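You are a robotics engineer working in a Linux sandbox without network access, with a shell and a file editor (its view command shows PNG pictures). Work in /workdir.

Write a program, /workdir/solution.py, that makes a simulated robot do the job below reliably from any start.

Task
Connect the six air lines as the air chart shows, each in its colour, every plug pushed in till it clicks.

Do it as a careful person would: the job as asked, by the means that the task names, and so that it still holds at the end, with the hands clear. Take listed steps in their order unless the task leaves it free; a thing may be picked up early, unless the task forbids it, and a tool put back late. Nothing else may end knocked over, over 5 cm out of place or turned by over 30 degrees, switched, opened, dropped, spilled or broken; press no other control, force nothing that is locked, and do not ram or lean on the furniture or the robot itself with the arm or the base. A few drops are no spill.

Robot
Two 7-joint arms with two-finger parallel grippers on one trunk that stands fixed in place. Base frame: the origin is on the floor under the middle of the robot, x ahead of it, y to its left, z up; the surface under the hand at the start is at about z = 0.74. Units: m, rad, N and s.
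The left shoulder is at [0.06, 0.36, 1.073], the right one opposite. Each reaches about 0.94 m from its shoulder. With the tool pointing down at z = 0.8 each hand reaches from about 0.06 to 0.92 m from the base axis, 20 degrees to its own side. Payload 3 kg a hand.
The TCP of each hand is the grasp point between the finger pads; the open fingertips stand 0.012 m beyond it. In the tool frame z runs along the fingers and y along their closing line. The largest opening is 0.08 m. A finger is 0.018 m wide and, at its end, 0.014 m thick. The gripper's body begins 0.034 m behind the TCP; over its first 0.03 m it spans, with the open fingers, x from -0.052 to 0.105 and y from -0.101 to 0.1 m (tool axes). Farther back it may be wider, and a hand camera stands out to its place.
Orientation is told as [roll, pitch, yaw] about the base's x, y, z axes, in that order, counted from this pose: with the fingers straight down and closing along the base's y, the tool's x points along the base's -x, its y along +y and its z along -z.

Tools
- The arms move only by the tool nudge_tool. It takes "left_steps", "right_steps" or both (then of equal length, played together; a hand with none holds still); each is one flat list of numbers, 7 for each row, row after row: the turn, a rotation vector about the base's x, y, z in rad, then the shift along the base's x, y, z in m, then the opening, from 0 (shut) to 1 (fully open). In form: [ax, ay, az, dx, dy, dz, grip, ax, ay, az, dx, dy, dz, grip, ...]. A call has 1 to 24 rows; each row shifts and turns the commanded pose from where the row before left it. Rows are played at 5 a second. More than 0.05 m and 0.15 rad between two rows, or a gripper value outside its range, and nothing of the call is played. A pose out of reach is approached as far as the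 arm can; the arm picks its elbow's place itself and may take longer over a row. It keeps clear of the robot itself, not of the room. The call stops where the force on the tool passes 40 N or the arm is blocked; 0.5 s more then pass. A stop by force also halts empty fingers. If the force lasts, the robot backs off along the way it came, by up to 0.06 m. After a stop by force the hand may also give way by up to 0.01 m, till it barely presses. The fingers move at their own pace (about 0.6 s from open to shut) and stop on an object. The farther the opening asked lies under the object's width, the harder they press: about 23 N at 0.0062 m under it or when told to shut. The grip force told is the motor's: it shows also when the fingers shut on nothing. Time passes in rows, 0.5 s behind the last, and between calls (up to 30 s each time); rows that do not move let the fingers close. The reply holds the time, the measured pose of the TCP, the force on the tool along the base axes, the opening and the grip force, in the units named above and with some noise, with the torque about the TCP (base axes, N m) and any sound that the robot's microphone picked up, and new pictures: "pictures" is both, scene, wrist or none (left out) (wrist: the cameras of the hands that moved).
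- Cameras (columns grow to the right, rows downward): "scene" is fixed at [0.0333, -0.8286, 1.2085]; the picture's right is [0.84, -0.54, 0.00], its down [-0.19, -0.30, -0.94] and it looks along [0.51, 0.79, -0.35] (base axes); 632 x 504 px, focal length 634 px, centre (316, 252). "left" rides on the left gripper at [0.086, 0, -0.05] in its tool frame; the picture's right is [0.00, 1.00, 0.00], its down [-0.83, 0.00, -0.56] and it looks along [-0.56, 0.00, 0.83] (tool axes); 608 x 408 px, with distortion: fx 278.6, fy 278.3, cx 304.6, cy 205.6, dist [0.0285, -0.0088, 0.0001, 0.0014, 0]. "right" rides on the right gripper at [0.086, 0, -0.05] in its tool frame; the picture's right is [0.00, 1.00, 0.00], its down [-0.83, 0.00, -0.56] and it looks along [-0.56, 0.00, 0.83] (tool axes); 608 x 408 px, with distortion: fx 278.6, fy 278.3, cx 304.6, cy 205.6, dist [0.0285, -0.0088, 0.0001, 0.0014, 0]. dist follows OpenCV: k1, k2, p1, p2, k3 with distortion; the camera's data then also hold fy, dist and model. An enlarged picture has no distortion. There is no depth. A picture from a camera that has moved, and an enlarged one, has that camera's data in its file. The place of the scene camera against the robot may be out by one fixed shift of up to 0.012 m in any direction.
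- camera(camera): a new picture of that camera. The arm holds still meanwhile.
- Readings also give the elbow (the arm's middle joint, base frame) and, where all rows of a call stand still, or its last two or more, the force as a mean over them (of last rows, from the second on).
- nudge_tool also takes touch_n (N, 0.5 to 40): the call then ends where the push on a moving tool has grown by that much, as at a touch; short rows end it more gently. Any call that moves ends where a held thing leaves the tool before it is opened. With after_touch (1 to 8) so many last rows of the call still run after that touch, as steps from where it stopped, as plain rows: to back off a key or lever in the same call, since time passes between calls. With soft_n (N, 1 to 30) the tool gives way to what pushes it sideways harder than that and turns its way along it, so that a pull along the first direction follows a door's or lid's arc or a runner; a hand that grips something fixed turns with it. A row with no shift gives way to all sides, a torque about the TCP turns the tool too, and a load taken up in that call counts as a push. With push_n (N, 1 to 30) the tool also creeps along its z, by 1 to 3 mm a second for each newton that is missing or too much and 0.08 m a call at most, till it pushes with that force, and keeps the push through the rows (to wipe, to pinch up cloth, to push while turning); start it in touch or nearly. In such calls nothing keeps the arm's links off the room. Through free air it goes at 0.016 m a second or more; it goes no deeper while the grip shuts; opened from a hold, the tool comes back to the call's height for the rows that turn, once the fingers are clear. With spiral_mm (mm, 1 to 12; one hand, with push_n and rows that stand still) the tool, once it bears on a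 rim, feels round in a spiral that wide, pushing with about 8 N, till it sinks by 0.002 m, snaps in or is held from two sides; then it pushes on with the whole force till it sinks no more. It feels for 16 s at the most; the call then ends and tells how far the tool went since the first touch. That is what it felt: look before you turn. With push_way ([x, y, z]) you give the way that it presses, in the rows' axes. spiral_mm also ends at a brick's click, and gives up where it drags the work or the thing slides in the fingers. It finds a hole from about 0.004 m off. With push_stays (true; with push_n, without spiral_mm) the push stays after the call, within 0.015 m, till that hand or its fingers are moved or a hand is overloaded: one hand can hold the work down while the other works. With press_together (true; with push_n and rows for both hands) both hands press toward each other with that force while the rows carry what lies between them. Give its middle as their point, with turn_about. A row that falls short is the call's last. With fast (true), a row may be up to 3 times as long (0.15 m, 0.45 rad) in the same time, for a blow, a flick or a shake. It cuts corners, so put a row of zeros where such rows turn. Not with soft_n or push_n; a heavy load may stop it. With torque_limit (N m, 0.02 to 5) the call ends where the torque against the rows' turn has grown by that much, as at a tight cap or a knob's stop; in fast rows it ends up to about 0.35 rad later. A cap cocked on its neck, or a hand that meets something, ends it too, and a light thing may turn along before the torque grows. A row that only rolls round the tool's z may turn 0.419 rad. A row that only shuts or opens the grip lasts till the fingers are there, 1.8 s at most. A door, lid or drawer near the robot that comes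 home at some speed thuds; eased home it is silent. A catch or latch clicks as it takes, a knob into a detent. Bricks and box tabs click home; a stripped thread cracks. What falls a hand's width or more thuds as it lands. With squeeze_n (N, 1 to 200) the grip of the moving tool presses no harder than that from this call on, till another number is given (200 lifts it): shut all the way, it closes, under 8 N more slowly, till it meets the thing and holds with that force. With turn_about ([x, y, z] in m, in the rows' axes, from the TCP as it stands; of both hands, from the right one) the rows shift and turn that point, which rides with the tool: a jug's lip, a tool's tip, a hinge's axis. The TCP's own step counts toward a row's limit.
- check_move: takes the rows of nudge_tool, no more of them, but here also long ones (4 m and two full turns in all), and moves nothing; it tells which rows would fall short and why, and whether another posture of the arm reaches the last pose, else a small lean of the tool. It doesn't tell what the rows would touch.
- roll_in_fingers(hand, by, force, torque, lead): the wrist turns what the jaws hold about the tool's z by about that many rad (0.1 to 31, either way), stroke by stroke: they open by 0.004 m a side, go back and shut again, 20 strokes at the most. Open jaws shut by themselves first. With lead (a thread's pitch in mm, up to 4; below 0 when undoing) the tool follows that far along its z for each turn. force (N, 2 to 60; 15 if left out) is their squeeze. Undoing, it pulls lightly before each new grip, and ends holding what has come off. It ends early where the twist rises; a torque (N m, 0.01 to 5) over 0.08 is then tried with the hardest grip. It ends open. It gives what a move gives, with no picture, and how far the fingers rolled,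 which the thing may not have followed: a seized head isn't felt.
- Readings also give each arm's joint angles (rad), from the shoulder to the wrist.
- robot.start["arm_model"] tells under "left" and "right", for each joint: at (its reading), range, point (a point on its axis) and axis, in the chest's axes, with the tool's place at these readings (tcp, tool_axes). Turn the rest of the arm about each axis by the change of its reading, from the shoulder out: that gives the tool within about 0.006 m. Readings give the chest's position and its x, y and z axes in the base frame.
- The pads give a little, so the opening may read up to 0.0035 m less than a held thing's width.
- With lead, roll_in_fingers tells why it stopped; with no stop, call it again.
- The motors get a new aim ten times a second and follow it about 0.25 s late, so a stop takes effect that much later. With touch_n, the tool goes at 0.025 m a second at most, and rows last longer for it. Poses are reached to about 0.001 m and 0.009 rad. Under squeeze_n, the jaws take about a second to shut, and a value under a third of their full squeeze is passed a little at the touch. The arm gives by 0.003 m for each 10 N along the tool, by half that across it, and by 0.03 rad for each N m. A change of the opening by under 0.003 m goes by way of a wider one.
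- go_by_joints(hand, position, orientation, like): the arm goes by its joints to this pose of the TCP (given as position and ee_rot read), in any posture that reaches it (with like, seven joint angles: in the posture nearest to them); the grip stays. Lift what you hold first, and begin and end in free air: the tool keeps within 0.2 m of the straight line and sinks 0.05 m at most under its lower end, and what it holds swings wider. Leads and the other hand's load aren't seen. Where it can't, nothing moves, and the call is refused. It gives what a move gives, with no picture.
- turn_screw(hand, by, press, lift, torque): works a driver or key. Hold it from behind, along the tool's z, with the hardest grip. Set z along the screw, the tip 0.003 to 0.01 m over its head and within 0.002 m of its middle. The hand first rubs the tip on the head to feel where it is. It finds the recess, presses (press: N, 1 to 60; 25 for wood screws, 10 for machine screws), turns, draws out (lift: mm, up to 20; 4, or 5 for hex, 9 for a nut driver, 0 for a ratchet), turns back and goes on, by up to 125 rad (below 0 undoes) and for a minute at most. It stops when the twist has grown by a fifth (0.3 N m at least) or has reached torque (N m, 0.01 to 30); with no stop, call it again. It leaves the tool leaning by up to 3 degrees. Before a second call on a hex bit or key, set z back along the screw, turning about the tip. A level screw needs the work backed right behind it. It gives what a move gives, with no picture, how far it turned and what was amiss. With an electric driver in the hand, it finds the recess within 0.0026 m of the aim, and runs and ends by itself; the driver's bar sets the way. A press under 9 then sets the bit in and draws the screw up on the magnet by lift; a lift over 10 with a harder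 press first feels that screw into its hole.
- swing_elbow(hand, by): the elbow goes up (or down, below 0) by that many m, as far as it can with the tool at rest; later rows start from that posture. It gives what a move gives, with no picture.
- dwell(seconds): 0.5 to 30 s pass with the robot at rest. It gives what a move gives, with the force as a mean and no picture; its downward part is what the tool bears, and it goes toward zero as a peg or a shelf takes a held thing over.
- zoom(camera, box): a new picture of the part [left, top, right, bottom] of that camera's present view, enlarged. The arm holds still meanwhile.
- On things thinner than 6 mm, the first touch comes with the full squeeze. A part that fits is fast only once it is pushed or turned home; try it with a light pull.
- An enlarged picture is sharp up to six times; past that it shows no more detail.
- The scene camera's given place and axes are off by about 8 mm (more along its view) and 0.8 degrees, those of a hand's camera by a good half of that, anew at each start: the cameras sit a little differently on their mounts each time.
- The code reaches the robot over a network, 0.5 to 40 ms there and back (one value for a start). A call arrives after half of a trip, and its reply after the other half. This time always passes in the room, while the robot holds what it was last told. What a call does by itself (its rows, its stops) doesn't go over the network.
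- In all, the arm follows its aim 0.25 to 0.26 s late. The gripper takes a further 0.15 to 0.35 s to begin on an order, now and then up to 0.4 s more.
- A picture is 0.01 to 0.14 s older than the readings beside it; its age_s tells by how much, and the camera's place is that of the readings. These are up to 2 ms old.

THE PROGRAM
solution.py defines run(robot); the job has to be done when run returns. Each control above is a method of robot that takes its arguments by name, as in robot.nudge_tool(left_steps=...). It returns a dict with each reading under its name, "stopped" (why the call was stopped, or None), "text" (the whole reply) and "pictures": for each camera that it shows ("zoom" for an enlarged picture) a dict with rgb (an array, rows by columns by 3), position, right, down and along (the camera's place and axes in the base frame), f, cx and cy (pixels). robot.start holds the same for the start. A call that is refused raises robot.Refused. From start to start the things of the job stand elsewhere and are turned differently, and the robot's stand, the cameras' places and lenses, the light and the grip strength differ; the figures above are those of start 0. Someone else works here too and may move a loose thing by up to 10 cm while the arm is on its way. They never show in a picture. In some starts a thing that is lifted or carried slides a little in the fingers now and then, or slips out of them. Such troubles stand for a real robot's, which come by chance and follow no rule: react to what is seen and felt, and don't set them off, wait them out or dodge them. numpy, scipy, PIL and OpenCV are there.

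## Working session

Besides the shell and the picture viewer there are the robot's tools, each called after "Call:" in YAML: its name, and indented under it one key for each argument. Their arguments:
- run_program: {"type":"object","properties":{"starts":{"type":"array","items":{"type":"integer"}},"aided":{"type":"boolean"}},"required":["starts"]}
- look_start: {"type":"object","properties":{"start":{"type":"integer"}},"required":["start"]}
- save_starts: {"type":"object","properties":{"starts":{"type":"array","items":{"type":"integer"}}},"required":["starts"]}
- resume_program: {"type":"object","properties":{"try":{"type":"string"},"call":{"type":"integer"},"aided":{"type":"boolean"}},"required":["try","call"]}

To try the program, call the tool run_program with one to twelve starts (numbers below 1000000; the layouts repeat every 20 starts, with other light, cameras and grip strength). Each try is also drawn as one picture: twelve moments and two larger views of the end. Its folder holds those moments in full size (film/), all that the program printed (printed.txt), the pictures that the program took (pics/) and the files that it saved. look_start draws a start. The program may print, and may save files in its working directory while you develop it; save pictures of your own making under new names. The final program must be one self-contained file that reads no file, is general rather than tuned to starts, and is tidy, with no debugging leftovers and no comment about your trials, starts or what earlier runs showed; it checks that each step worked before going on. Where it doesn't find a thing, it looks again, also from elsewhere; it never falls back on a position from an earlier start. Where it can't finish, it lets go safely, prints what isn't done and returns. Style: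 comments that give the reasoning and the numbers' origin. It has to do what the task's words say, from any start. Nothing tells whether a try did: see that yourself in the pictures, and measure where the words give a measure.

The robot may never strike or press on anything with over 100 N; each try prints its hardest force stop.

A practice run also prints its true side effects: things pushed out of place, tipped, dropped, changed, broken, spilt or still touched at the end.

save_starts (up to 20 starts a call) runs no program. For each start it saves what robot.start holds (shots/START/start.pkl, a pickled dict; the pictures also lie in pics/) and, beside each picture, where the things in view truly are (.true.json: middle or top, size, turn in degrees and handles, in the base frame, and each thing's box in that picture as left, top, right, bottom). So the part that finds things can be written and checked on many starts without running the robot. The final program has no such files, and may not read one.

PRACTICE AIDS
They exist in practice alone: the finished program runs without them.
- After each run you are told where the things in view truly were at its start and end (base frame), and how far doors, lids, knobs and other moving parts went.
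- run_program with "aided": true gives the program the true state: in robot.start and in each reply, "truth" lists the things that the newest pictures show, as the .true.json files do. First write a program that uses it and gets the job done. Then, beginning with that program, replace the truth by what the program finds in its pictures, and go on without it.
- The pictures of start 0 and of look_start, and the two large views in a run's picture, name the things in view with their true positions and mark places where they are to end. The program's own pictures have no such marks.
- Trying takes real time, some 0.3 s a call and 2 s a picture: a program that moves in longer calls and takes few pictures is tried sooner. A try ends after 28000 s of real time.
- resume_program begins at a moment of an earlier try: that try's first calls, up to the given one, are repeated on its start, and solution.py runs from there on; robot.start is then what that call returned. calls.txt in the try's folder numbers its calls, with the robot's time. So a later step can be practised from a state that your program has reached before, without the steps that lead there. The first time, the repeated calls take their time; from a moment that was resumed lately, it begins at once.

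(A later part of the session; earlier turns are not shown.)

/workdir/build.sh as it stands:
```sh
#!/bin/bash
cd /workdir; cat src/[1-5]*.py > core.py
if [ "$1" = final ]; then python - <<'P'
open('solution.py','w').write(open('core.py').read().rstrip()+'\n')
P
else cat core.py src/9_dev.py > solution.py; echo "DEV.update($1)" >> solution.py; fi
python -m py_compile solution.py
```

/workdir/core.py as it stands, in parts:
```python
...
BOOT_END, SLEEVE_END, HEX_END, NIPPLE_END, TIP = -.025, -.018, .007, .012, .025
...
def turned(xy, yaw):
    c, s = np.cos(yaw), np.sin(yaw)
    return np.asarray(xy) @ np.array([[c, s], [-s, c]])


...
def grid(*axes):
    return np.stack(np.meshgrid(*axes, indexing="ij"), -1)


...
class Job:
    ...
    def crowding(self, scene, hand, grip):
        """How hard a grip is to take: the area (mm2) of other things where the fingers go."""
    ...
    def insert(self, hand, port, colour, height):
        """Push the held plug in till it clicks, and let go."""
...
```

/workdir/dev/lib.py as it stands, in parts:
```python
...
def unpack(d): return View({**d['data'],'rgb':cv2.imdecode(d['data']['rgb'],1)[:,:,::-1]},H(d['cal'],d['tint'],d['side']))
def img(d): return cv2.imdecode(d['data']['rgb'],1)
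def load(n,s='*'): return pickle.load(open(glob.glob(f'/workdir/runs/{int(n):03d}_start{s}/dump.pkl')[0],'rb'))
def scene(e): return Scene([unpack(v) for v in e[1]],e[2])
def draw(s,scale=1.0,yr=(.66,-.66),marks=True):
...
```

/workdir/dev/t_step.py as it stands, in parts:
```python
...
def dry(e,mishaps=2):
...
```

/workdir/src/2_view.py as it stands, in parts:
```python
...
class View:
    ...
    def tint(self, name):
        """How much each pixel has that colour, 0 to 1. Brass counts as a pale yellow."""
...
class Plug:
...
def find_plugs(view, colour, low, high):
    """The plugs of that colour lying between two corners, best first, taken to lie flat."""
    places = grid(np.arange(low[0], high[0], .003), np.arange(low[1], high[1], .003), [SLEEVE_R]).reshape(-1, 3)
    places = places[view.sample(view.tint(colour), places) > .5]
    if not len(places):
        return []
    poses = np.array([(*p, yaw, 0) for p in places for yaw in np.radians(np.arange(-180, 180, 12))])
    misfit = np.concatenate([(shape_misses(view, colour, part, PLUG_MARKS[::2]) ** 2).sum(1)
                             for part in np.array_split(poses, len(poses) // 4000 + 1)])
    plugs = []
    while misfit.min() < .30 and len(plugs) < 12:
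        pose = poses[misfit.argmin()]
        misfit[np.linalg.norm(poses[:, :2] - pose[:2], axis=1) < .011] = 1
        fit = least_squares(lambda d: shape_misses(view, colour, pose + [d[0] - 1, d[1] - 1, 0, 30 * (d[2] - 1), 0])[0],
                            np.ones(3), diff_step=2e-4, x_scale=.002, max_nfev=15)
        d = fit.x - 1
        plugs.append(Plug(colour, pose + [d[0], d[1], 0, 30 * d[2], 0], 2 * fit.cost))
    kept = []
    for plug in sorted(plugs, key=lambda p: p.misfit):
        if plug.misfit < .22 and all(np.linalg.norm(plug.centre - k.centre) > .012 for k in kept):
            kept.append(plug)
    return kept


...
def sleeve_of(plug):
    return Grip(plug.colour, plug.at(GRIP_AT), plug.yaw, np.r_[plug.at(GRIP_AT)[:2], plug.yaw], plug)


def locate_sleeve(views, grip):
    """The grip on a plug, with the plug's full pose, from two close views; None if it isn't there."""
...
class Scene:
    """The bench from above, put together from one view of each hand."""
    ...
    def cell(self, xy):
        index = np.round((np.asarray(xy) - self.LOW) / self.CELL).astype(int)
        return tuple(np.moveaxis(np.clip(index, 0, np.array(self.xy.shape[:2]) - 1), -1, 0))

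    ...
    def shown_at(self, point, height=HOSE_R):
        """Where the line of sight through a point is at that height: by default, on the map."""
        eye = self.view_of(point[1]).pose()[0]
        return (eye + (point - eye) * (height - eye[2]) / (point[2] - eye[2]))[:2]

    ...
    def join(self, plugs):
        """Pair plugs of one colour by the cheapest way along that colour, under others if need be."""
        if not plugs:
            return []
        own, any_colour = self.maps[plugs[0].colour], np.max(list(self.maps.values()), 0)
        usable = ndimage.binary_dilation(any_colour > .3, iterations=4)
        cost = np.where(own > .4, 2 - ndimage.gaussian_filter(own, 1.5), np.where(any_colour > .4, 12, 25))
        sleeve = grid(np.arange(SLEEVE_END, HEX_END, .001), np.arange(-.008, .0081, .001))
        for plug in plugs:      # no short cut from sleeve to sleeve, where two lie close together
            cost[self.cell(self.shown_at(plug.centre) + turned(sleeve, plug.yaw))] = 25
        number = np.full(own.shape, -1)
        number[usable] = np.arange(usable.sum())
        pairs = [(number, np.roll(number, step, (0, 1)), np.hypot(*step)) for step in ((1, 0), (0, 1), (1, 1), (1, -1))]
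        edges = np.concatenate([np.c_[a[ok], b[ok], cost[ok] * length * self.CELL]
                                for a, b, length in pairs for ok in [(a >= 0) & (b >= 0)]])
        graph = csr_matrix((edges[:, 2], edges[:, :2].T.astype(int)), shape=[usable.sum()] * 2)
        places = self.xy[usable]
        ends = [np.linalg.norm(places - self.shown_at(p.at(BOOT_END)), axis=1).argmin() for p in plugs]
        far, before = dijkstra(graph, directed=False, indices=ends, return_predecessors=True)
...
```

```bash
cd /workdir; grep -E "LOOK|MISHAP|  lay|located|hose|took|draw_back|cal " runs/029_start127/log.txt | cut -c1-230; diff /tmp/before.txt /tmp/after.txt | head -60
```

```text
cal left True [ 0.6538  0.0508  0.7411  0.0027  0.0025 -0.0005 -0.0006  0.0046  0.001  -0.0074]
cal right True [ 0.6523  0.0498  0.7407 -0.      0.0011  0.002  -0.0013  0.0083 -0.0018  0.    ]
LOOK call 11 t 46.6 dump 3 shown 12 in 0 r(38,503,-19)(10,417,-19) | r(-117,-75,16)(-90,-161,17) | g(-161,-285,-31)(-207,-362,-31) | g(-56,260,2)(-51,170,3) | b(-125,121,-7)(-137,32,-8)<y | y(-23,58,-28)(-65,-20,-27)
  located ('g', [-57.3, 259.5, 6.0], 4, 1, 0.003) dump 4 []
  took call 17 left [-66.8 258.2  13.4   0.    4.   64.3] w 0.012  dump 4
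  lay [-0.09  0.54  0.  ]
LOOK call 27 t 95.4 dump 5 shown 12 in 0 r(-117,-76,16)(-90,-161,16) | r(39,503,-16)(13,416,-15)<g | g(-161,-286,-31)(-207,-363,-31) | g(-81,540,-5)(-85,463,0) | b(-126,121,-7)(-137,32,-8)<y | y(-23,58,-28)(-65,-20,-27)
  located ('y', [-64.9, -22.6, 5.6], -28, 2, 0.004) dump 6 []
  took call 33 right [ -73.4  -18.9   14.1   -5.     0.  -483. ] w 0.012  dump 6
  lay [-0.06 -0.5   0.  ]
LOOK call 44 t 144.9 dump 7 shown 12 in 0 r(-117,-76,16)(-90,-161,17) | r(39,503,-15)(13,416,-15)<g | g(-161,-285,-31)(-207,-363,-31) | g(-81,540,-3)(-85,463,1) | b(-126,121,-7)(-137,32,-7) | y(-44,-427,-8)(-50,-501,0)
  located ('b', [-127.0, 120.8, 5.6], -8, 1, 0.005) dump 8 []
  took call 50 left [-135.1  122.    12.8   -1.     0.  -131.7] w 0.012  dump 8
LOOK call 63 t 188.9 dump 9 shown 12 in 1 r(-117,-75,16)(-90,-161,17) | r(39,503,-15)(13,416,-16)<g | g(-161,-285,-31)(-207,-363,-31) | g(-81,540,-4)(-84,463,0) | b*(-52,230,-24) | y(-44,-427,-8)(-50,-501,-1)
  located ('b', [-53.7, 230.4, 6.2], -24, 1, 0.006) dump 10 []
  took call 69 left [ -62.9  236.2   13.8    2.     2.  -421.7] w 0.0118  dump 10
LOOK call 79 t 225.1 dump 11 shown 12 in 2 r(-117,-76,16)(-90,-161,17) | r(39,503,-16)(13,416,-16)<g | g(-161,-285,-31)(-207,-363,-31) | g(-81,540,-2)(-85,463,0) | y(-44,-427,-8)(-50,-501,0)
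  hose green [-0.124   0.5445  0.003 ] 0.0 0.031 [-0.124   0.5435  0.005   0.    ] dump 12
  took call 85 left [-124.1  543.    13.8   -3.    -3.    -0.7] w 0.0047  dump 12
  lay [-0.141  0.56   0.   ]
LOOK call 95 t 270.7 dump 13 shown 12 in 2 r(39,503,-16)(13,416,-16) | r(-117,-76,16)(-90,-161,17) | g(-161,-285,-31)(-207,-363,-31) | g(-98,567,1)(-89,542,37) | y(-45,-427,-8)(-51,-501,-1)
  located ('r', [39.6, 503.2, 5.8], -16, 2, 0.001) dump 14 []
  took call 101 left [  31.4  505.1   12.3    5.     5.  -274.7] w 0.0124  dump 14
LOOK call 114 t 316.1 dump 15 shown 12 in 3 r*(-101,92,-49) | r(-117,-76,16)(-90,-161,17) | g(-161,-285,-31)(-207,-363,-31) | g(-98,567,1)(-89,542,36) | y(-44,-427,-8)(-50,-501,-1)
  located ('r', [-102.5, 91.3, 6.1], -49, 1, 0.001) dump 16 []
  took call 120 left [-108.9   99.2   13.3    2.    -2.  -849.7] w 0.0123  dump 16
LOOK call 131 t 357.1 dump 17 shown 12 in 4 r(-117,-75,17)(-90,-161,17) | g(-161,-285,-31)(-207,-363,-30) | g(-98,568,2)(-89,542,37) | y(-44,-427,-8)(-50,-501,-1)
  located ('g', [-98.5, 568.0, 5.9], 4, 2, 0.001) dump 18 []
MISHAP call 136 the hand came down on something beside the green line 
LOOK call 144 t 394.6 dump 19 shown 12 in 4 r(-117,-75,16)(-90,-161,17) | g(-161,-285,-31)(-207,-363,-31) | g(-98,568,1)(-89,542,36) | y(-44,-427,-9)(-50,-501,-1)
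  located ('g', [-88.7, 541.8, 5.6], 37, 1, 0.002) dump 20 []
MISHAP call 149 the hand came down on something beside the green line 
LOOK call 156 t 427.6 dump 21 shown 12 in 4 r(-117,-76,16)(-89,-161,16) | g(-98,568,1)(-88,542,37) | g(-161,-286,-32)(-207,-363,-31) | y(-44,-427,-8)(-51,-501,0)
  hose green [-0.124   0.5163  0.003 ] 0.656 0.031 [-0.1234  0.5155  0.005   0.656 ] dump 22
  took call 162 left [-124.1  514.9   12.8   -7.    -2.   653.3] w 0.0049  dump 22
  lay [-0.121  0.47   0.   ]
LOOK call 172 t 470.7 dump 23 shown 12 in 4 r(-117,-76,17)(-90,-161,17) | g(-161,-286,-32)(-207,-363,-31) | g(-63,526,-19)(-76,471,0) | y(-45,-427,-8)(-51,-501,0)
  located ('g', [-63.8, 525.8, 6.3], -17, 1, 0.002) dump 24 []
  took call 178 left [ -73.2  529.1   13.5    0.     0.  -295.7] w 0.0122  dump 24
LOOK call 191 t 516.2 dump 25 shown 12 in 5 r(-117,-76,17)(-90,-161,17) | g*(-46,92,-20) | g(-161,-286,-32)(-207,-363,-30) | y(-45,-427,-9)(-51,-501,0)
  draw_back
  hose green [-0.1555  0.1411  0.003 ] -0.8057 0.111 [-0.1562  0.1404  0.006  -0.6557] dump 26
  took call 197 left [-156.2  140.5   12.2   -2.     2.  -651.7] w 0.0051  dump 26
LOOK call 205 t 559.6 dump 27 shown 12 in 5 r(-117,-76,17)(-90,-161,16) | g*(-62,74,-33) | g(-161,-286,-32)(-207,-363,-31) | y(-44,-427,-9)(-51,-501,0)
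  located ('g', [-63.4, 73.4, 5.9], -33, 1, 0.001) dump 28 []
  took call 211 left [ -71.6   76.6   12.4    5.    -2.  -586.7] w 0.0122  dump 28
LOOK call 221 t 597.3 dump 29 shown 12 in 6 r(-117,-76,17)(-90,-162,16) | g(-161,-286,-33)(-207,-363,-31) | y(-45,-427,-8)(-51,-501,0)
  located ('g', [-161.6, -285.4, 5.5], -30, 1, 0.002) dump 30 []
  took call 227 right [-169.6 -281.3   14.    -2.     0.  -525. ] w 0.0123  dump 30
  lay [ 0.02   -0.46    1.5708]
LOOK call 238 t 648.2 dump 31 shown 12 in 6 r(-117,-75,16)(-90,-161,17) | g(19,-451,89)(92,-453,96) | y(-44,-427,-8)(-50,-501,0)
  located ('r', [-117.9, -75.1, 6.0], 18, 1, 0.001) dump 32 []
  took call 244 right [-127.1  -76.3   13.3    0.     0.   311. ] w 0.0122  dump 32
LOOK call 257 t 690.3 dump 33 shown 12 in 7 r*(-100,-228,-49) | g(19,-451,87)(91,-453,97) | y(-44,-427,-9)(-50,-501,-1)
  located ('r', [-99.8, -228.4, 4.4], -49, 2, 0.001) dump 34 []
  took call 263 right [-106.3 -223.5   12.1   -2.     2.  -853. ] w 0.0126  dump 34
LOOK call 274 t 731.7 dump 35 shown 12 in 8 g(20,-451,87)(92,-453,97) | y(-44,-427,-8)(-50,-501,-1)
  located ('g', [19.2, -452.3, 6.3], 88, 0, 0.005) dump 36 []
  took call 280 right [  18.4 -461.9   14.4    2.     0.  1534. ] w 0.0121  dump 36
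LOOK call 293 t 778.9 dump 37 shown 12 in 9 g*(-95,-273,-48) | y(-44,-427,-8)(-51,-501,0)
  located ('g', [-95.4, -273.0, 6.2], -49, 1, 0.002) dump 38 []
  took call 299 right [-100.7 -268.1   11.9    7.    -2.  -845. ] w 0.012  dump 38
LOOK call 310 t 821.4 dump 39 shown 12 in 10 y(-44,-427,-8)(-50,-501,-1)
  located ('y', [-44.2, -427.8, 6.1], -8, 3, 0.004) dump 40 []
  took call 316 right [ -53.5 -426.8   14.8    2.   -49.  -151. ] w 0.0121  dump 40
LOOK call 329 t 865.4 dump 41 shown 12 in 11 y*(-65,-395,-31)
  located None dump 42 []
MISHAP call 332 the yellow line is not where it was seen 
LOOK call 339 t 893.8 dump 43 shown 12 in 11 y*(-65,-395,-31)
  draw_back
  hose yellow [-0.1015 -0.3752  0.003 ] -0.5129 0.031 [-0.1015 -0.3752  0.007  -0.5129] dump 44
  took call 345 right [-100.8 -375.3   12.3   -2.     0.  -515. ] w 0.0053  dump 44
LOOK call 353 t 934.4 dump 45 shown 12 in 11 y*(-101,-420,-53)
  located ('y', [-101.5, -421.2, 6.0], -53, 2, 0.002) dump 46 []
  took call 359 right [-107.1 -413.7   13.3   -2.    -4.  -936. ] w 0.0126  dump 46
LOOK call 370 t 977.5 dump 47 shown 12 in 12 
1,741d0
< 017_start30 3 b2:1 g2:1 g2:1<b r2:1 r2:1<y y2:1
< 017_start30 6 b2:1 g2:1 g2:1<b r2:1 r2:1<y y2:1
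< 017_start30 9 b1:1 g2:1 g2:1 r2:1 r2:1<y y2:1
< 017_start30 12 b1:1 g2:1 g2:1 r2:1 r2:1<y y2:1
< 017_start30 15 b1:1 g2:1 g2:1 r2:1 r2:1<y y2:1
< 017_start30 18 b1:1 g2:1 g2:1 r2:1 r2:1<y y2:1
< 017_start30 21 b1:1 g2:1 g2:1 r2:1 r2:1<y y2:1
< 017_start30 24 b2:1 g2:1 g2:1 r2:1 r2:1<y y2:1
< 017_start30 29 b2*:1 g2:1 g2:1 r2:1 r2:1<y y2:1
< 017_start30 33 b2*:1 g2:1 g2:1 r2:1 r2:1<y y2:1
< 017_start30 36 b2*:1 g1:1 g2:1 r2:1 r2:1<y y2:1
< 017_start30 41 b2*:1 g1:1 g2:1 r2*:1 r2:1<y y2:1
< 017_start30 45 b2*:1 g1:1 g2:1 r2*:1 r2:1<y y2:1
< 017_start30 48 b2*:1 g2:1 g2:1 r2*:1 r2:1<y y2:1
< 017_start30 53 b2*:1 g2*:1 g2:1 r2*:1<g r2:1<y y2:1
< 017_start30 57 b2*:1 g2*:1 g2:1 r2*:1<g r2:1<y y2:1
< 017_start30 60 b2*:1 g2*:1 g2:1 r2*:1<g r2:1 y2:1
< 017_start30 67 b2*:1 g2*:1 g2:1 r2*:1 r2*:1<g y2:1
< 017_start30 71 b2*:1 g2*:1 g2:1 r2*:1 r2*:1<g y2:1
< 017_start30 76 b2*:1 g2*:1 g2*:1 r2*:1<g r2*:1<g y2:1
< 017_start30 79 b2*:1 g2*:1 g2*:1 r2*:1<g r2*:1<g y2:1
< 017_start30 83 b2*:1 g2*:1 g2*:1 r2*:1<g r2*:1<g y2:1
< 017_start30 90 b2*:1 g2*:1 g2*:1 r2*:1<g r2*:1<g y2*:1
< 017_start30 94 b2*:1 g2*:1 g2*:1 r2*:1<g r2*:1<g y2*:1
< 017_start31 3 b2:1 g2:1 g2:1 r2:1 r2:1<g y1:0 y1:0
< 017_start31 6 b2:1 g2:1 g2:1 r2:1 r2:1 y1:0 y1:0
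< 017_start31 9 b2:1 g2:1 g2:1 r2:1 r2:1 y1:0 y1:0
< 017_start31 16 b2*:1 g2:1 g2:1 r2:1 r2:1 y2:1
< 017_start31 20 b2*:1 g2:1 g2:1 r2:1 r2:1 y2:1
< 017_start31 23 b2*:1 g2:1 g2:1 r2:1 r2:1 y2:1
< 017_start31 28 b2*:1 g2:1 g2:1 r2*:1 r2:1 y2:1
< 017_start31 32 b2*:1 g2:1 g2:1 r2*:1 r2:1 y2:1
< 017_start31 37 b2*:1 g2*:1 g2:1 r2*:1<g r2:1 y2:1
< 017_start31 41 b2*:1 g2*:1 g2:1 r2*:1<g r2:1 y2:1
< 017_start31 48 b2*:1 g2*:1 g2:1 r2*:1 r2*:1<g y2:1
< 017_start31 52 b2*:1 g2*:1 g2:1 r2*:1 r2*:1<g y2:1
< 017_start31 59 b2*:1 g2*:1 g2*:1 r2*:1<g r2*:1<g y2:1
< 017_start31 62 b2*:1 g2*:1 g2*:1 r2*:1<g r2*:1<g y2:1
< 017_start31 66 b2*:1 g2*:1 g2*:1 r2*:1<g r2*:1<g y2:1
< 017_start31 71 b2*:1 g2*:1 g2*:1 r2*:1<g r2*:1<g y2:1
< 017_start31 76 b2*:1 g2*:1 g2*:1 r2*:1<g r2*:1<g y2:1
< 017_start31 81 b2*:1 g2*:1 g2*:1 r2*:1<g r2*:1<g y2:1
< 017_start31 86 b2*:1 g2*:1 g2*:1 r2*:1<g r2*:1<g y2:1
< 017_start31 91 b2*:1 g2*:1 g2*:1 r2*:1<g r2*:1<g y2:1
< 017_start31 96 b2*:1 g2*:1 g2*:1 r2*:1<g r2*:1<g y2:1
< 017_start31 101 b2*:1 g2*:1 g2*:1 r2*:1<g r2*:1<g y2*:1
< 017_start31 105 b2*:1 g2*:1 g2*:1 r2*:1<g r2*:1<g y2*:1
< 017_start32 3 b2:1 g2:1 g2:1 r2:1 r2:1 y2:1
< 017_start32 6 b2:1 g2:1 g2:1 r2:1 r2:1 y2:1
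< 017_start32 11 b2*:1 g2:1 g2:1 r2:1 r2:1 y2:1
< 017_start32 15 b2*:1 g2:1 g2:1 r2:1 r2:1 y2:1
< 017_start32 20 b2*:1 g2:1 g2:1 r2*:1 r2:1 y2:1
< 017_start32 24 b2*:1 g2:1 g2:1 r2*:1 r2:1 y2:1
< 017_start32 27 b2*:1 g2:1 g2:1 r2*:1 r2:1 y2:1
< 017_start32 32 b2*:1 g2*:1 g2:1 r2*:1<g r2:1 y2:1
< 017_start32 36 b2*:1 g2*:1 g2:1 r2*:1<g r2:1 y2:1
< 017_start32 39 b2*:1 g2*:1 g2:1 r2*:1<g r2:1 y2:1
< 017_start32 46 b2*:1 g2*:1 g2:1 r2*:1 r2*:1<g y2:1
< 017_start32 50 b2*:1 g2*:1 g2:1 r2*:1 r2*:1<g y2:1
```

```bash
cd /workdir; cat /tmp/after.log; ps aux | grep t_trace | head -3; python - <<'P'
import sys; sys.path.insert(0,'dev')
from t_step import *
d=load('029','127')
e=d[17]
j=Job(R); vs=[]
for h,dd in zip(j.hands,e[1]):
    h.calibration=dd['cal']; h.bench_tint=dd['tint']; v=unpack(dd); v.hand=h; vs.append(v)
s=Scene(vs,e[2])
for l in s.lines:
    if l.colour=='green' and l.plugs[0].centre[1]>0:
        for g in l.grips: print((g.point*1000).round(), round(np.degrees(g.yaw)), round(g.back,3), j.crowding(s,j.left,g))
e=d[42]
vs=[unpack(x) for x in e[1]]
g=Plug(e[2],e[3])
for v in vs: print([(p.centre.round(4),round(p.yaw,2),round(p.misfit,3)) for p in find_plugs(v,e[2],g.centre[:2]-.05,g.centre[:2]+.05)])
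cv2.imwrite('v/w.png',np.vstack([np.hstack([img(x) for x in e[1]]),np.hstack([cv2.cvtColor((v.tint('yellow')*255).astype(np.uint8),cv2.COLOR_GRAY2BGR) for v in vs])]))
P
```

```text
[-108.  568.    6.] 3 0.0 9.0
[-97. 537.   6.] 38 0.0 20.25
[-124.  518.    3.] 39 0.031 0.0
[-127.  515.    3.] 39 0.036 0.0
[-131.  512.    3.] 39 0.041 0.0
[-134.  509.    3.] 39 0.046 0.0
[-139.  506.    3.] 38 0.051 0.0
[-143.  502.    3.] 37 0.056 0.0
[-146.  500.    3.] 36 0.061 0.0
[-151.  497.    3.] 33 0.066 0.0
[-155.  494.    3.] 31 0.071 0.0
[-160.  491.    3.] 27 0.076 0.0
[-164.  489.    3.] 24 0.081 0.0
[-169.  487.    3.] 22 0.086 0.0
[-173.  486.    3.] 19 0.091 0.0
[-178.  484.    3.] 16 0.096 0.0
[-142.  567.    3.] 7 0.031 0.0
[-146.  567.    3.] 7 0.036 0.0
[-151.  566.    3.] 7 0.041 0.0
[-157.  565.    3.] 7 0.046 0.0
[-161.  565.    3.] 8 0.051 0.0
[-166.  564.    3.] 8 0.056 0.0
[-170.  563.    3.] 9 0.061 0.0
[-176.  562.    3.] 11 0.066 0.0
[-181.  561.    3.] 15 0.071 0.0
[-185.  560.    3.] 17 0.076 0.0
[-190.  559.    3.] 21 0.081 0.0
[-194.  557.    3.] 24 0.086 0.0
[-199.  555.    3.] 27 0.091 0.0
[-203.  552.    3.] 32 0.096 0.0
[(array([-0.0665, -0.3962,  0.0065]), np.float64(-0.56), np.float64(0.002))]
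[(array([-0.0735, -0.3908,  0.0065]), np.float64(2.54), np.float64(0.094))]
```

View /workdir/v/w.png

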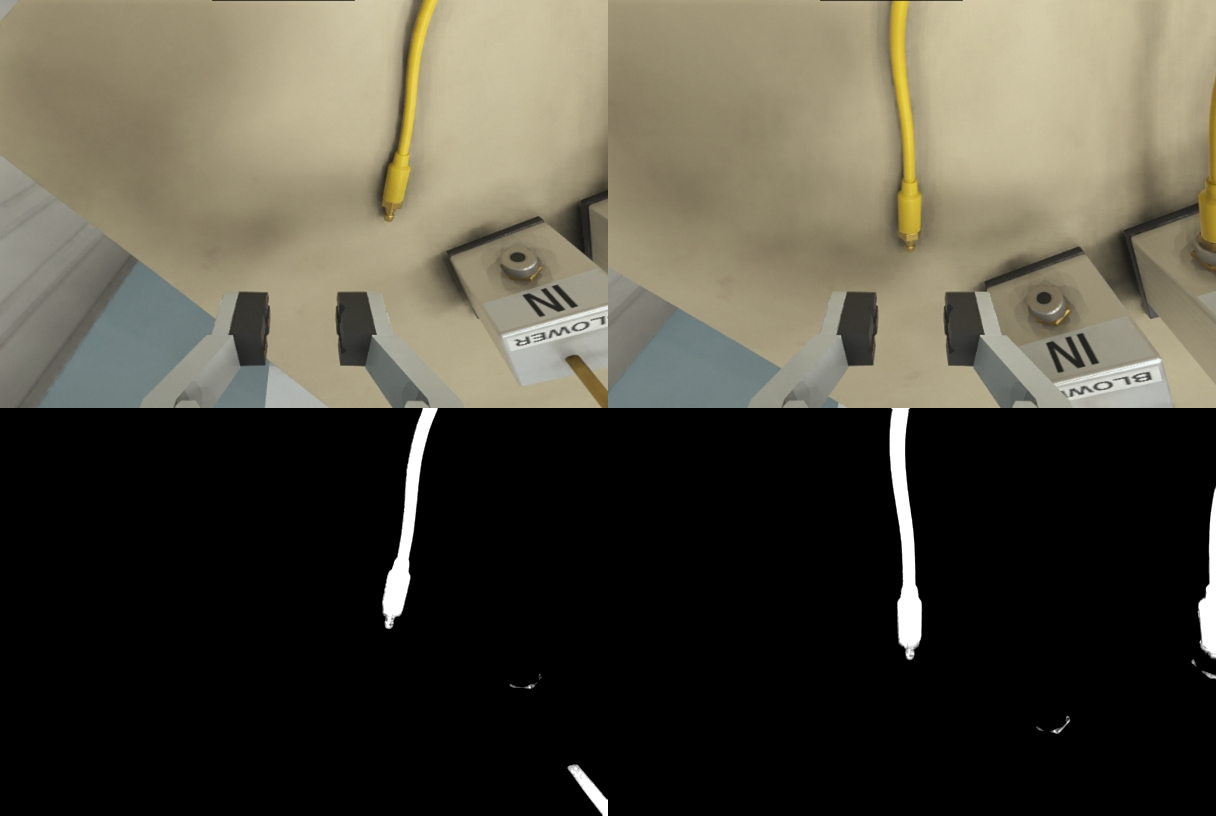

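```bash
cd /workdir; python - <<'P'
p='src/2_view.py'; s=open(p).read()
old="""    while misfit.min() < .30 and len(plugs) < 12:
        pose = poses[misfit.argmin()]
        misfit[np.linalg.norm(poses[:, :2] - pose[:2], axis=1) < .011] = 1
"""
new="""    while misfit.min() < .30 and len(plugs) < 20:
        pose = poses[misfit.argmin()]
        # The reversed pose stays in the running: brass is so like yellow that only the fine fit tells them apart.
        misfit[(np.linalg.norm(poses[:, :2] - pose[:2], axis=1) < .011) & (np.cos(poses[:, 3] - pose[3]) > 0)] = 1
"""
assert s.count(old)==1
open(p,'w').write(s.replace(old,new))
P
cp core.py /tmp/core_old.py; ./build.sh ""; cat > dev/t_close.py <<'P'
import sys; sys.path.insert(0,'dev'); sys.path.insert(0,'/tmp')
from lib import *
import core, core_old
n=0
for f in sorted(f for r in sys.argv[1:] for f in glob.glob('runs/%s_*/dump.pkl'%r)):
    for i,e in enumerate(pickle.load(open(f,'rb'))):
        if e[0]=='plug' and e[2]=='yellow':
            vs=[unpack(x) for x in e[1]]; r=[]
            for m in (core_old,core):
                t=time.process_time(); g=m.locate_sleeve(vs,m.sleeve_of(m.Plug(e[2],e[3]))); r.append((g and g.plug.pose, time.process_time()-t))
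            n+=1
            if r[0][0] is None or r[1][0] is None or np.abs(r[0][0]-r[1][0])[:3].max()>.0003: print(f,i,r,flush=True)
print(n, r)
P
OMP_NUM_THREADS=1 timeout 560 python dev/t_close.py 029 028
```

```text
runs/028_start81/dump.pkl 12 [(array([-0.138 ,  0.0608,  0.0061, -1.3243,  0.0145]), 0.9911621190000002), (array([-0.1379,  0.0603,  0.006 , -1.3179,  0.001 ]), 1.6178021709999992)]
runs/029_start127/dump.pkl 42 [(None, 0.8633389019999953), (array([-0.0657, -0.3962,  0.0056, -0.5539,  0.025 ]), 1.5204338240000084)]
74 [(array([-0.0927, -0.4101,  0.0059, -0.8076,  0.0132]), 1.2163510599999938), (array([-0.0927, -0.4101,  0.0059, -0.8076,  0.0132]), 1.491558996000009)]
```

```bash
cd /workdir; for i in $(seq 56); do [ -s /tmp/after.txt ] && break; sleep 10; done; diff /tmp/before.txt /tmp/after.txt | grep '^[<>]' | head -70
```

```text
< 017_start30 9 b1:1 g2:1 g2:1 r2:1 r2:1<y y2:1
< 017_start30 12 b1:1 g2:1 g2:1 r2:1 r2:1<y y2:1
< 017_start30 15 b1:1 g2:1 g2:1 r2:1 r2:1<y y2:1
< 017_start30 18 b1:1 g2:1 g2:1 r2:1 r2:1<y y2:1
< 017_start30 21 b1:1 g2:1 g2:1 r2:1 r2:1<y y2:1
> 017_start30 9 b1:0 g2:1 g2:1 r2:1 r2:1<y y2:1
> 017_start30 12 b1:0 g2:1 g2:1 r2:1 r2:1<y y2:1
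> 017_start30 15 b1:0 g2:1 g2:1 r2:1 r2:1<y y2:1
> 017_start30 18 b1:0 g2:1 g2:1 r2:1 r2:1<y y2:1
> 017_start30 21 b1:0 g2:1 g2:1 r2:1 r2:1<y y2:1
< 017_start30 36 b2*:1 g1:1 g2:1 r2:1 r2:1<y y2:1
< 017_start30 41 b2*:1 g1:1 g2:1 r2*:1 r2:1<y y2:1
< 017_start30 45 b2*:1 g1:1 g2:1 r2*:1 r2:1<y y2:1
> 017_start30 36 b2*:1 g1:0 g2:1 r2:1 r2:1<y y2:1
> 017_start30 41 b2*:1 g1:0 g2:1 r2*:1 r2:1<y y2:1
> 017_start30 45 b2*:1 g1:0 g2:1 r2*:1 r2:1<y y2:1
< 017_start36 3 b2:1 g2:1 g2:1<b r1:1<y r2:1 y2:1
< 017_start36 6 b2:1 g2:1 g2:1<b r1:1<y r2:1 y2:1
< 017_start36 9 b2:1 g2:1 g2:1 r1:1<y r2:1 y2:1
< 017_start36 12 b2:1 g2:1 g2:1 r1:1<y r2:1 y2:1
< 017_start36 19 b2*:1 g2:1 g2:1 r1:1<y r2:1 y2:1
< 017_start36 23 b2*:1 g2:1 g2:1 r1:1<y r2:1 y2:1
< 017_start36 26 b2*:1 g2:1 g2:1 r1:1<y r2:1 y2:1
< 017_start36 31 b2*:1 g2:1 g2:1 r1:1<y r2*:1 y2:1
< 017_start36 35 b2*:1 g2:1 g2:1 r1:1<y r2*:1 y2:1
< 017_start36 40 b2*:1 g2*:1 g2:1 r1:1<y r2*:1<g y2:1
< 017_start36 44 b2*:1 g2*:1 g2:1 r1:1<y r2*:1<g y2:1
> 017_start36 3 b2:1 g2:1 g2:1<b r1:0 r2:1 y2:1
> 017_start36 6 b2:1 g2:1 g2:1<b r1:0 r2:1 y2:1
> 017_start36 9 b2:1 g2:1 g2:1 r1:0 r2:1 y2:1
> 017_start36 12 b2:1 g2:1 g2:1 r1:0 r2:1 y2:1
> 017_start36 19 b2*:1 g2:1 g2:1 r1:0 r2:1 y2:1
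> 017_start36 23 b2*:1 g2:1 g2:1 r1:0 r2:1 y2:1
> 017_start36 26 b2*:1 g2:1 g2:1 r1:0 r2:1 y2:1
> 017_start36 31 b2*:1 g2:1 g2:1 r1:0 r2*:1 y2:1
> 017_start36 35 b2*:1 g2:1 g2:1 r1:0 r2*:1 y2:1
> 017_start36 40 b2*:1 g2*:1 g2:1 r1:0 r2*:1<g y2:1
> 017_start36 44 b2*:1 g2*:1 g2:1 r1:0 r2*:1<g y2:1
< 021_start60 48 b2*:1 g2*:1 g2:1 r2*:1<g r2:0 y2:1
> 021_start60 48 b2*:1 g2*:1 g2:1 r2*:1<g r2:1 y2:1
< 021_start66 58 b2*:1 g2*:1 g2*:1 r1*:0<g r1*:0<g r2*:1<g y2:1
< 021_start66 60 b2*:1 g1*:1 g2*:1 r2*:1<g r2*:1<g y2:1
< 021_start66 62 b2*:1 g1*:1 g2*:1 r2*:1<g r2*:1<g y2:1
< 021_start66 63 b2*:1 g1*:1 g2*:1 r2*:1<g r2*:1<g y2:1
< 021_start66 64 b2*:1 g1*:1 g2*:1 r2*:1<g r2*:1<g y2:1
< 021_start66 66 b2*:1 g1*:1 g2*:1 r2*:1<g r2*:1<g y2:1
< 021_start66 67 b2*:1 g1*:1 g2*:1 r2*:1<g r2*:1<g y2:1
< 021_start66 68 b2*:1 g1*:1 g2*:1 r2*:1<g r2*:1<g y2:1
< 021_start66 70 b2*:1 g1*:1 g2*:1 r2*:1<g r2*:1<g y2:1
< 021_start66 71 b2*:1 g1*:1 g2*:1 r2*:1<g r2*:1<g y2:1
< 021_start66 72 b2*:1 g1*:1 g2*:1 r2*:1<g r2*:1<g y2:1
< 021_start66 74 b2*:1 g1*:1 g2*:1 r2*:1<g r2*:1<g y2:1
> 021_start66 58 b2*:1 g2*:1 g2*:1 r1*:0 r1*:0<g r2*:1<g y2:1
> 021_start66 60 b2*:1 g1*:0 g2*:1 r2*:1 r2*:1<g y2:1
> 021_start66 62 b2*:1 g1*:0 g2*:1 r2*:1 r2*:1<g y2:1
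> 021_start66 63 b2*:1 g1*:0 g2*:1 r2*:1 r2*:1<g y2:1
> 021_start66 64 b2*:1 g1*:0 g2*:1 r2*:1 r2*:1<g y2:1
> 021_start66 66 b2*:1 g1*:0 g2*:1 r2*:1 r2*:1<g y2:1
> 021_start66 67 b2*:1 g1*:0 g2*:1 r2*:1 r2*:1<g y2:1
> 021_start66 68 b2*:1 g1*:0 g2*:1 r2*:1 r2*:1<g y2:1
> 021_start66 70 b2*:1 g1*:0 g2*:1 r2*:1 r2*:1<g y2:1
> 021_start66 71 b2*:1 g1*:0 g2*:1 r2*:1 r2*:1<g y2:1
> 021_start66 72 b2*:1 g1*:0 g2*:1 r2*:1 r2*:1<g y2:1
> 021_start66 74 b2*:1 g1*:0 g2*:1 r2*:1 r2*:1<g y2:1
< 021_start66 81 b2*:1 g1*:1 g2*:1 r2*:1<g r2*:1<g y2*:1
> 021_start66 81 b2*:1 g1*:0 g2*:1 r2*:1 r2*:1<g y2*:1
< 026_start66 21 b2:1 g1*:1 g2:1<b r2*:1<g r2:1 y2:1
> 026_start66 21 b2:1 g1*:0 g2:1<b r2*:1 r2:1 y2:1
< 026_start66 33 b2:1 g2*:1 g2:1<b r1*:0<g r1*:0<g r2:1 y2:1
> 026_start66 33 b2:1 g2*:1 g2:1<b r1*:0 r1*:0<g r2:1 y2:1
```

```bash
cd /workdir; python - <<'P'
p='src/2_view.py'; s=open(p).read()
old="""        sleeve = grid(np.arange(SLEEVE_END, HEX_END, .001), np.arange(-.008, .0081, .001))
        for plug in plugs:      # no short cut from sleeve to sleeve, where two lie close together
            cost[self.cell(self.shown_at(plug.centre) + turned(sleeve, plug.yaw))] = 25
"""
assert s.count(old)==1
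s=s.replace(old,"")
old="""        own, any_colour = self.maps[plugs[0].colour], np.max(list(self.maps.values()), 0)
"""
new="""        own, any_colour = self.maps[plugs[0].colour].copy(), np.max(list(self.maps.values()), 0)
        body = grid(np.arange(SLEEVE_END, TIP + .003, .001), np.arange(-.009, .0091, .001))
        for plug in plugs:      # plugs don't count as hose: two that touch would offer a short cut
            own[self.cell(self.shown_at(plug.centre) + turned(body, plug.yaw))] = 0
"""
assert s.count(old)==1
open(p,'w').write(s.replace(old,new))
P
./build.sh ""; cat > dev/t_trace2.py <<'P'
# re-trace the scenes listed in a file of "run idx ..." lines
import sys; sys.path.insert(0,'dev')
from lib import *
from multiprocessing import Pool
def one(a):
    r,i=a; s=scene(pickle.load(open('runs/%s/dump.pkl'%r,'rb'))[int(i)])
    return '%s %s %s'%(r,i,' '.join(sorted('%s%d%s:%d%s'%(l.colour[0],len(l.plugs),'' if l.loose else '*',len(l.course)>170,''.join('<'+o.colour[0] for o in l.under)) for l in s.lines)))
if __name__=='__main__':
    with Pool() as p: print('\n'.join(p.map(one,[l.split()[:2] for l in sys.stdin])))
P
diff /tmp/before.txt /tmp/after.txt | grep '^<' | cut -c3- > /tmp/sel.txt; wc -l /tmp/sel.txt; OMP_NUM_THREADS=1 python dev/t_trace2.py < /tmp/sel.txt > /tmp/sel2.txt; diff /tmp/sel.txt /tmp/sel2.txt | grep '^[<>]'
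```

```text
65 /tmp/sel.txt
< 021_start60 48 b2*:1 g2*:1 g2:1 r2*:1<g r2:0 y2:1
> 021_start60 48 b2*:1 g2*:1 g2:1 r2*:1<g r2:1 y2:1
< 028_start81 9 b2:1 g2:1 g2:1 r2:1 r2:1 y1:0 y1:0
> 028_start81 9 b2:1<y<y g2:1 g2:1 r2:1 r2:1 y1:0<b y1:0<b
< 028_start87 13 b2*:1 g2:0 g2:1 r2:1 r2:1 y2:1
< 028_start87 15 b2*:1 g2:0 g2:1 r2*:1 r2:1 y2:1
< 028_start87 17 b2*:1 g2:0 g2:1 r2*:1 r2:1 y2:1
< 028_start87 19 b2*:1 g2:0 g2:1 r2*:1 r2:1 y2:1
< 028_start87 21 b2*:1 g2:0 g2:1 r2*:1 r2:1 y2:1
< 028_start87 23 b2*:1 g2:0 g2:1 r2*:1 r2:1 y2:1
< 028_start87 25 b2*:1 g2:0 g2:1 r2*:1 r2:1 y2:1
> 028_start87 13 b2*:1 g2:1 g2:1 r2:1 r2:1 y2:1
> 028_start87 15 b2*:1 g2:1 g2:1 r2*:1 r2:1 y2:1
> 028_start87 17 b2*:1 g2:1 g2:1 r2*:1 r2:1 y2:1
> 028_start87 19 b2*:1 g2:1 g2:1 r2*:1 r2:1 y2:1
> 028_start87 21 b2*:1 g2:1 g2:1 r2*:1 r2:1 y2:1
> 028_start87 23 b2*:1 g2:1 g2:1 r2*:1 r2:1 y2:1
> 028_start87 25 b2*:1 g2:1 g2:1 r2*:1 r2:1 y2:1
```

```bash
cd /workdir; grep -E "LOOK|MISHAP|  lay|located|hose|took" runs/028_start81/log.txt | head -22 | cut -c1-260; python - <<'P'
import sys; sys.path.insert(0,'dev')
from t_step import *
d=load('028','81')
s,a,b=dry(d[9]); print(a,b)
for l in s.lines: print(l.colour,[(p.centre.round(3),round(p.yaw,2),round(p.misfit,3)) for p in l.plugs],len(l.course))
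cv2.imwrite('v/w.png',draw(s,1.0,(.66,-.66)))
P
```

```text
LOOK call 11 t 47.5 dump 3 shown 12 in 0 r(-99,472,21)(-65,389,22) | r(-71,-68,-11)(-91,-157,-12)<y | g(-95,250,34)(-43,177,34) | g(-161,-209,1)(-160,-299,1) | b(-128,94,32)(-93,43,44)<y | y(-154,-77,-50)(-181,-127,-30)<r<b
  located ('r', [-100.5, 473.2, 5.4], 22, 1, 0.001) dump 4 []
  took call 17 left [-109.1  471.    12.8    0.    -5.   394.7] w 0.0124  dump 4
  lay [-0.11  0.5   0.  ]
LOOK call 27 t 92.9 dump 5 shown 12 in 0 r(-99,496,-1)(-96,420,4) | r(-72,-68,-11)(-92,-157,-11)<y | g(-95,249,34)(-43,176,34) | g(-162,-210,-1)(-161,-300,0) | b(-128,93,32)(-94,43,44)<y | y(-154,-77,-50)(-182,-127,-30)<r<b
  located ('g', [-95.1, 250.7, 5.1], 35, 1, 0.002) dump 6 []
  took call 33 left [-102.1  244.7   14.3   -3.     2.   613.7] w 0.0122  dump 6
  lay [0.09 0.51 0.  ]
LOOK call 43 t 141.9 dump 7 shown 12 in 0 r(-98,496,-2)(-96,421,5) | r(-71,-67,-11)(-91,-157,-11)<y | g(-162,-210,0)(-161,-300,0) | g(98,510,0)(105,431,5) | b(-128,94,33)(-94,43,44)<y | y(-154,-76,-50)(-182,-126,-29)<r<b
  located ('r', [-71.9, -68.3, 6.4], -10, 3, 0.001) dump 8 []
  took call 49 right [ -79.1  -66.1   15.6    5.     0.  -184.7] w 0.0121  dump 8
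  lay [-0.08 -0.35  0.  ]
LOOK call 60 t 197.2 dump 9 shown 12 in 0 r(-72,-351,-2)(-73,-430,2) | r(-99,497,-1)(-96,421,4) | g(-162,-210,1)(-160,-300,0) | g(97,511,-1)(104,431,3) | b(-130,94,33)(-94,42,43) | y(-162,-107,-28) | y(-190,-103,-89)
  located ('b', [-131.3, 93.8, 6.4], 32, -1, 0.007) dump 10 []
  took call 66 left [-138.7   90.2   14.2   -3.     3.   562.7] w 0.0123  dump 10
LOOK call 79 t 241.3 dump 11 shown 12 in 1 r(-72,-351,-2)(-74,-429,2) | r(-99,496,-1)(-96,420,5) | g(-162,-209,1)(-161,-300,0) | g(97,510,0)(105,431,4) | b*(-110,211,-44) | y(-66,68,-88)(-138,60,-75)
  located ('y', [-138.0, 60.8, 6.2], -76, 1, 0.003) dump 12 []
  took call 85 right [ -141.5    71.     14.3     7.     -2.  -1330.7] w 0.0124  dump 12
  lay [ 0.08   -0.46    1.5708]
LOOK call 96 t 297.6 dump 13 shown 12 in 1 r(-72,-351,-2)(-74,-430,3) | r(-98,497,-1)(-96,421,4) | g(-163,-210,-1)(-161,-299,0) | g(98,511,0)(105,431,4) | b*(-81,207,-43) | y(6,-455,81)(78,-446,93)
  located ('b', [-82.0, 208.1, 5.9], -43, 1, 0.006) dump 14 []
  took call 102 left [ -88.4  212.4   13.3    0.     2.  -751.3] w 0.0122  dump 14
r2 r2 g2 g2 b2<y<y y1<b y1<b ['spot [ 0.08 -0.46  1.57]', 'right takes yellow [-170. -103.] -28 back 0.000 crowd 43']
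red [(array([-0.099,  0.497,  0.006]), np.float64(-0.02), np.float64(0.017)), (array([-0.096,  0.421,  0.006]), np.float64(0.08), np.float64(0.016))] 241
red [(array([-0.072, -0.352,  0.006]), np.float64(-0.04), np.float64(0.025)), (array([-0.074, -0.43 ,  0.006]), np.float64(0.05), np.float64(0.014))] 241
green [(array([-0.162, -0.21 ,  0.006]), np.float64(0.02), np.float64(0.021)), (array([-0.161, -0.3  ,  0.006]), np.float64(-0.0), np.float64(0.019))] 242
green [(array([0.098, 0.511, 0.006]), np.float64(-0.03), np.float64(0.056)), (array([0.105, 0.432, 0.006]), np.float64(0.07), np.float64(0.051))] 246
blue [(array([-0.13 ,  0.095,  0.006]), np.float64(0.58), np.float64(0.03)), (array([-0.094,  0.042,  0.006]), np.float64(0.76), np.float64(0.037))] 221
yellow [(array([-0.162, -0.107,  0.006]), np.float64(-0.49), np.float64(0.07))] 117
yellow [(array([-0.191, -0.103,  0.006]), np.float64(-1.55), np.float64(0.082))] 106
```

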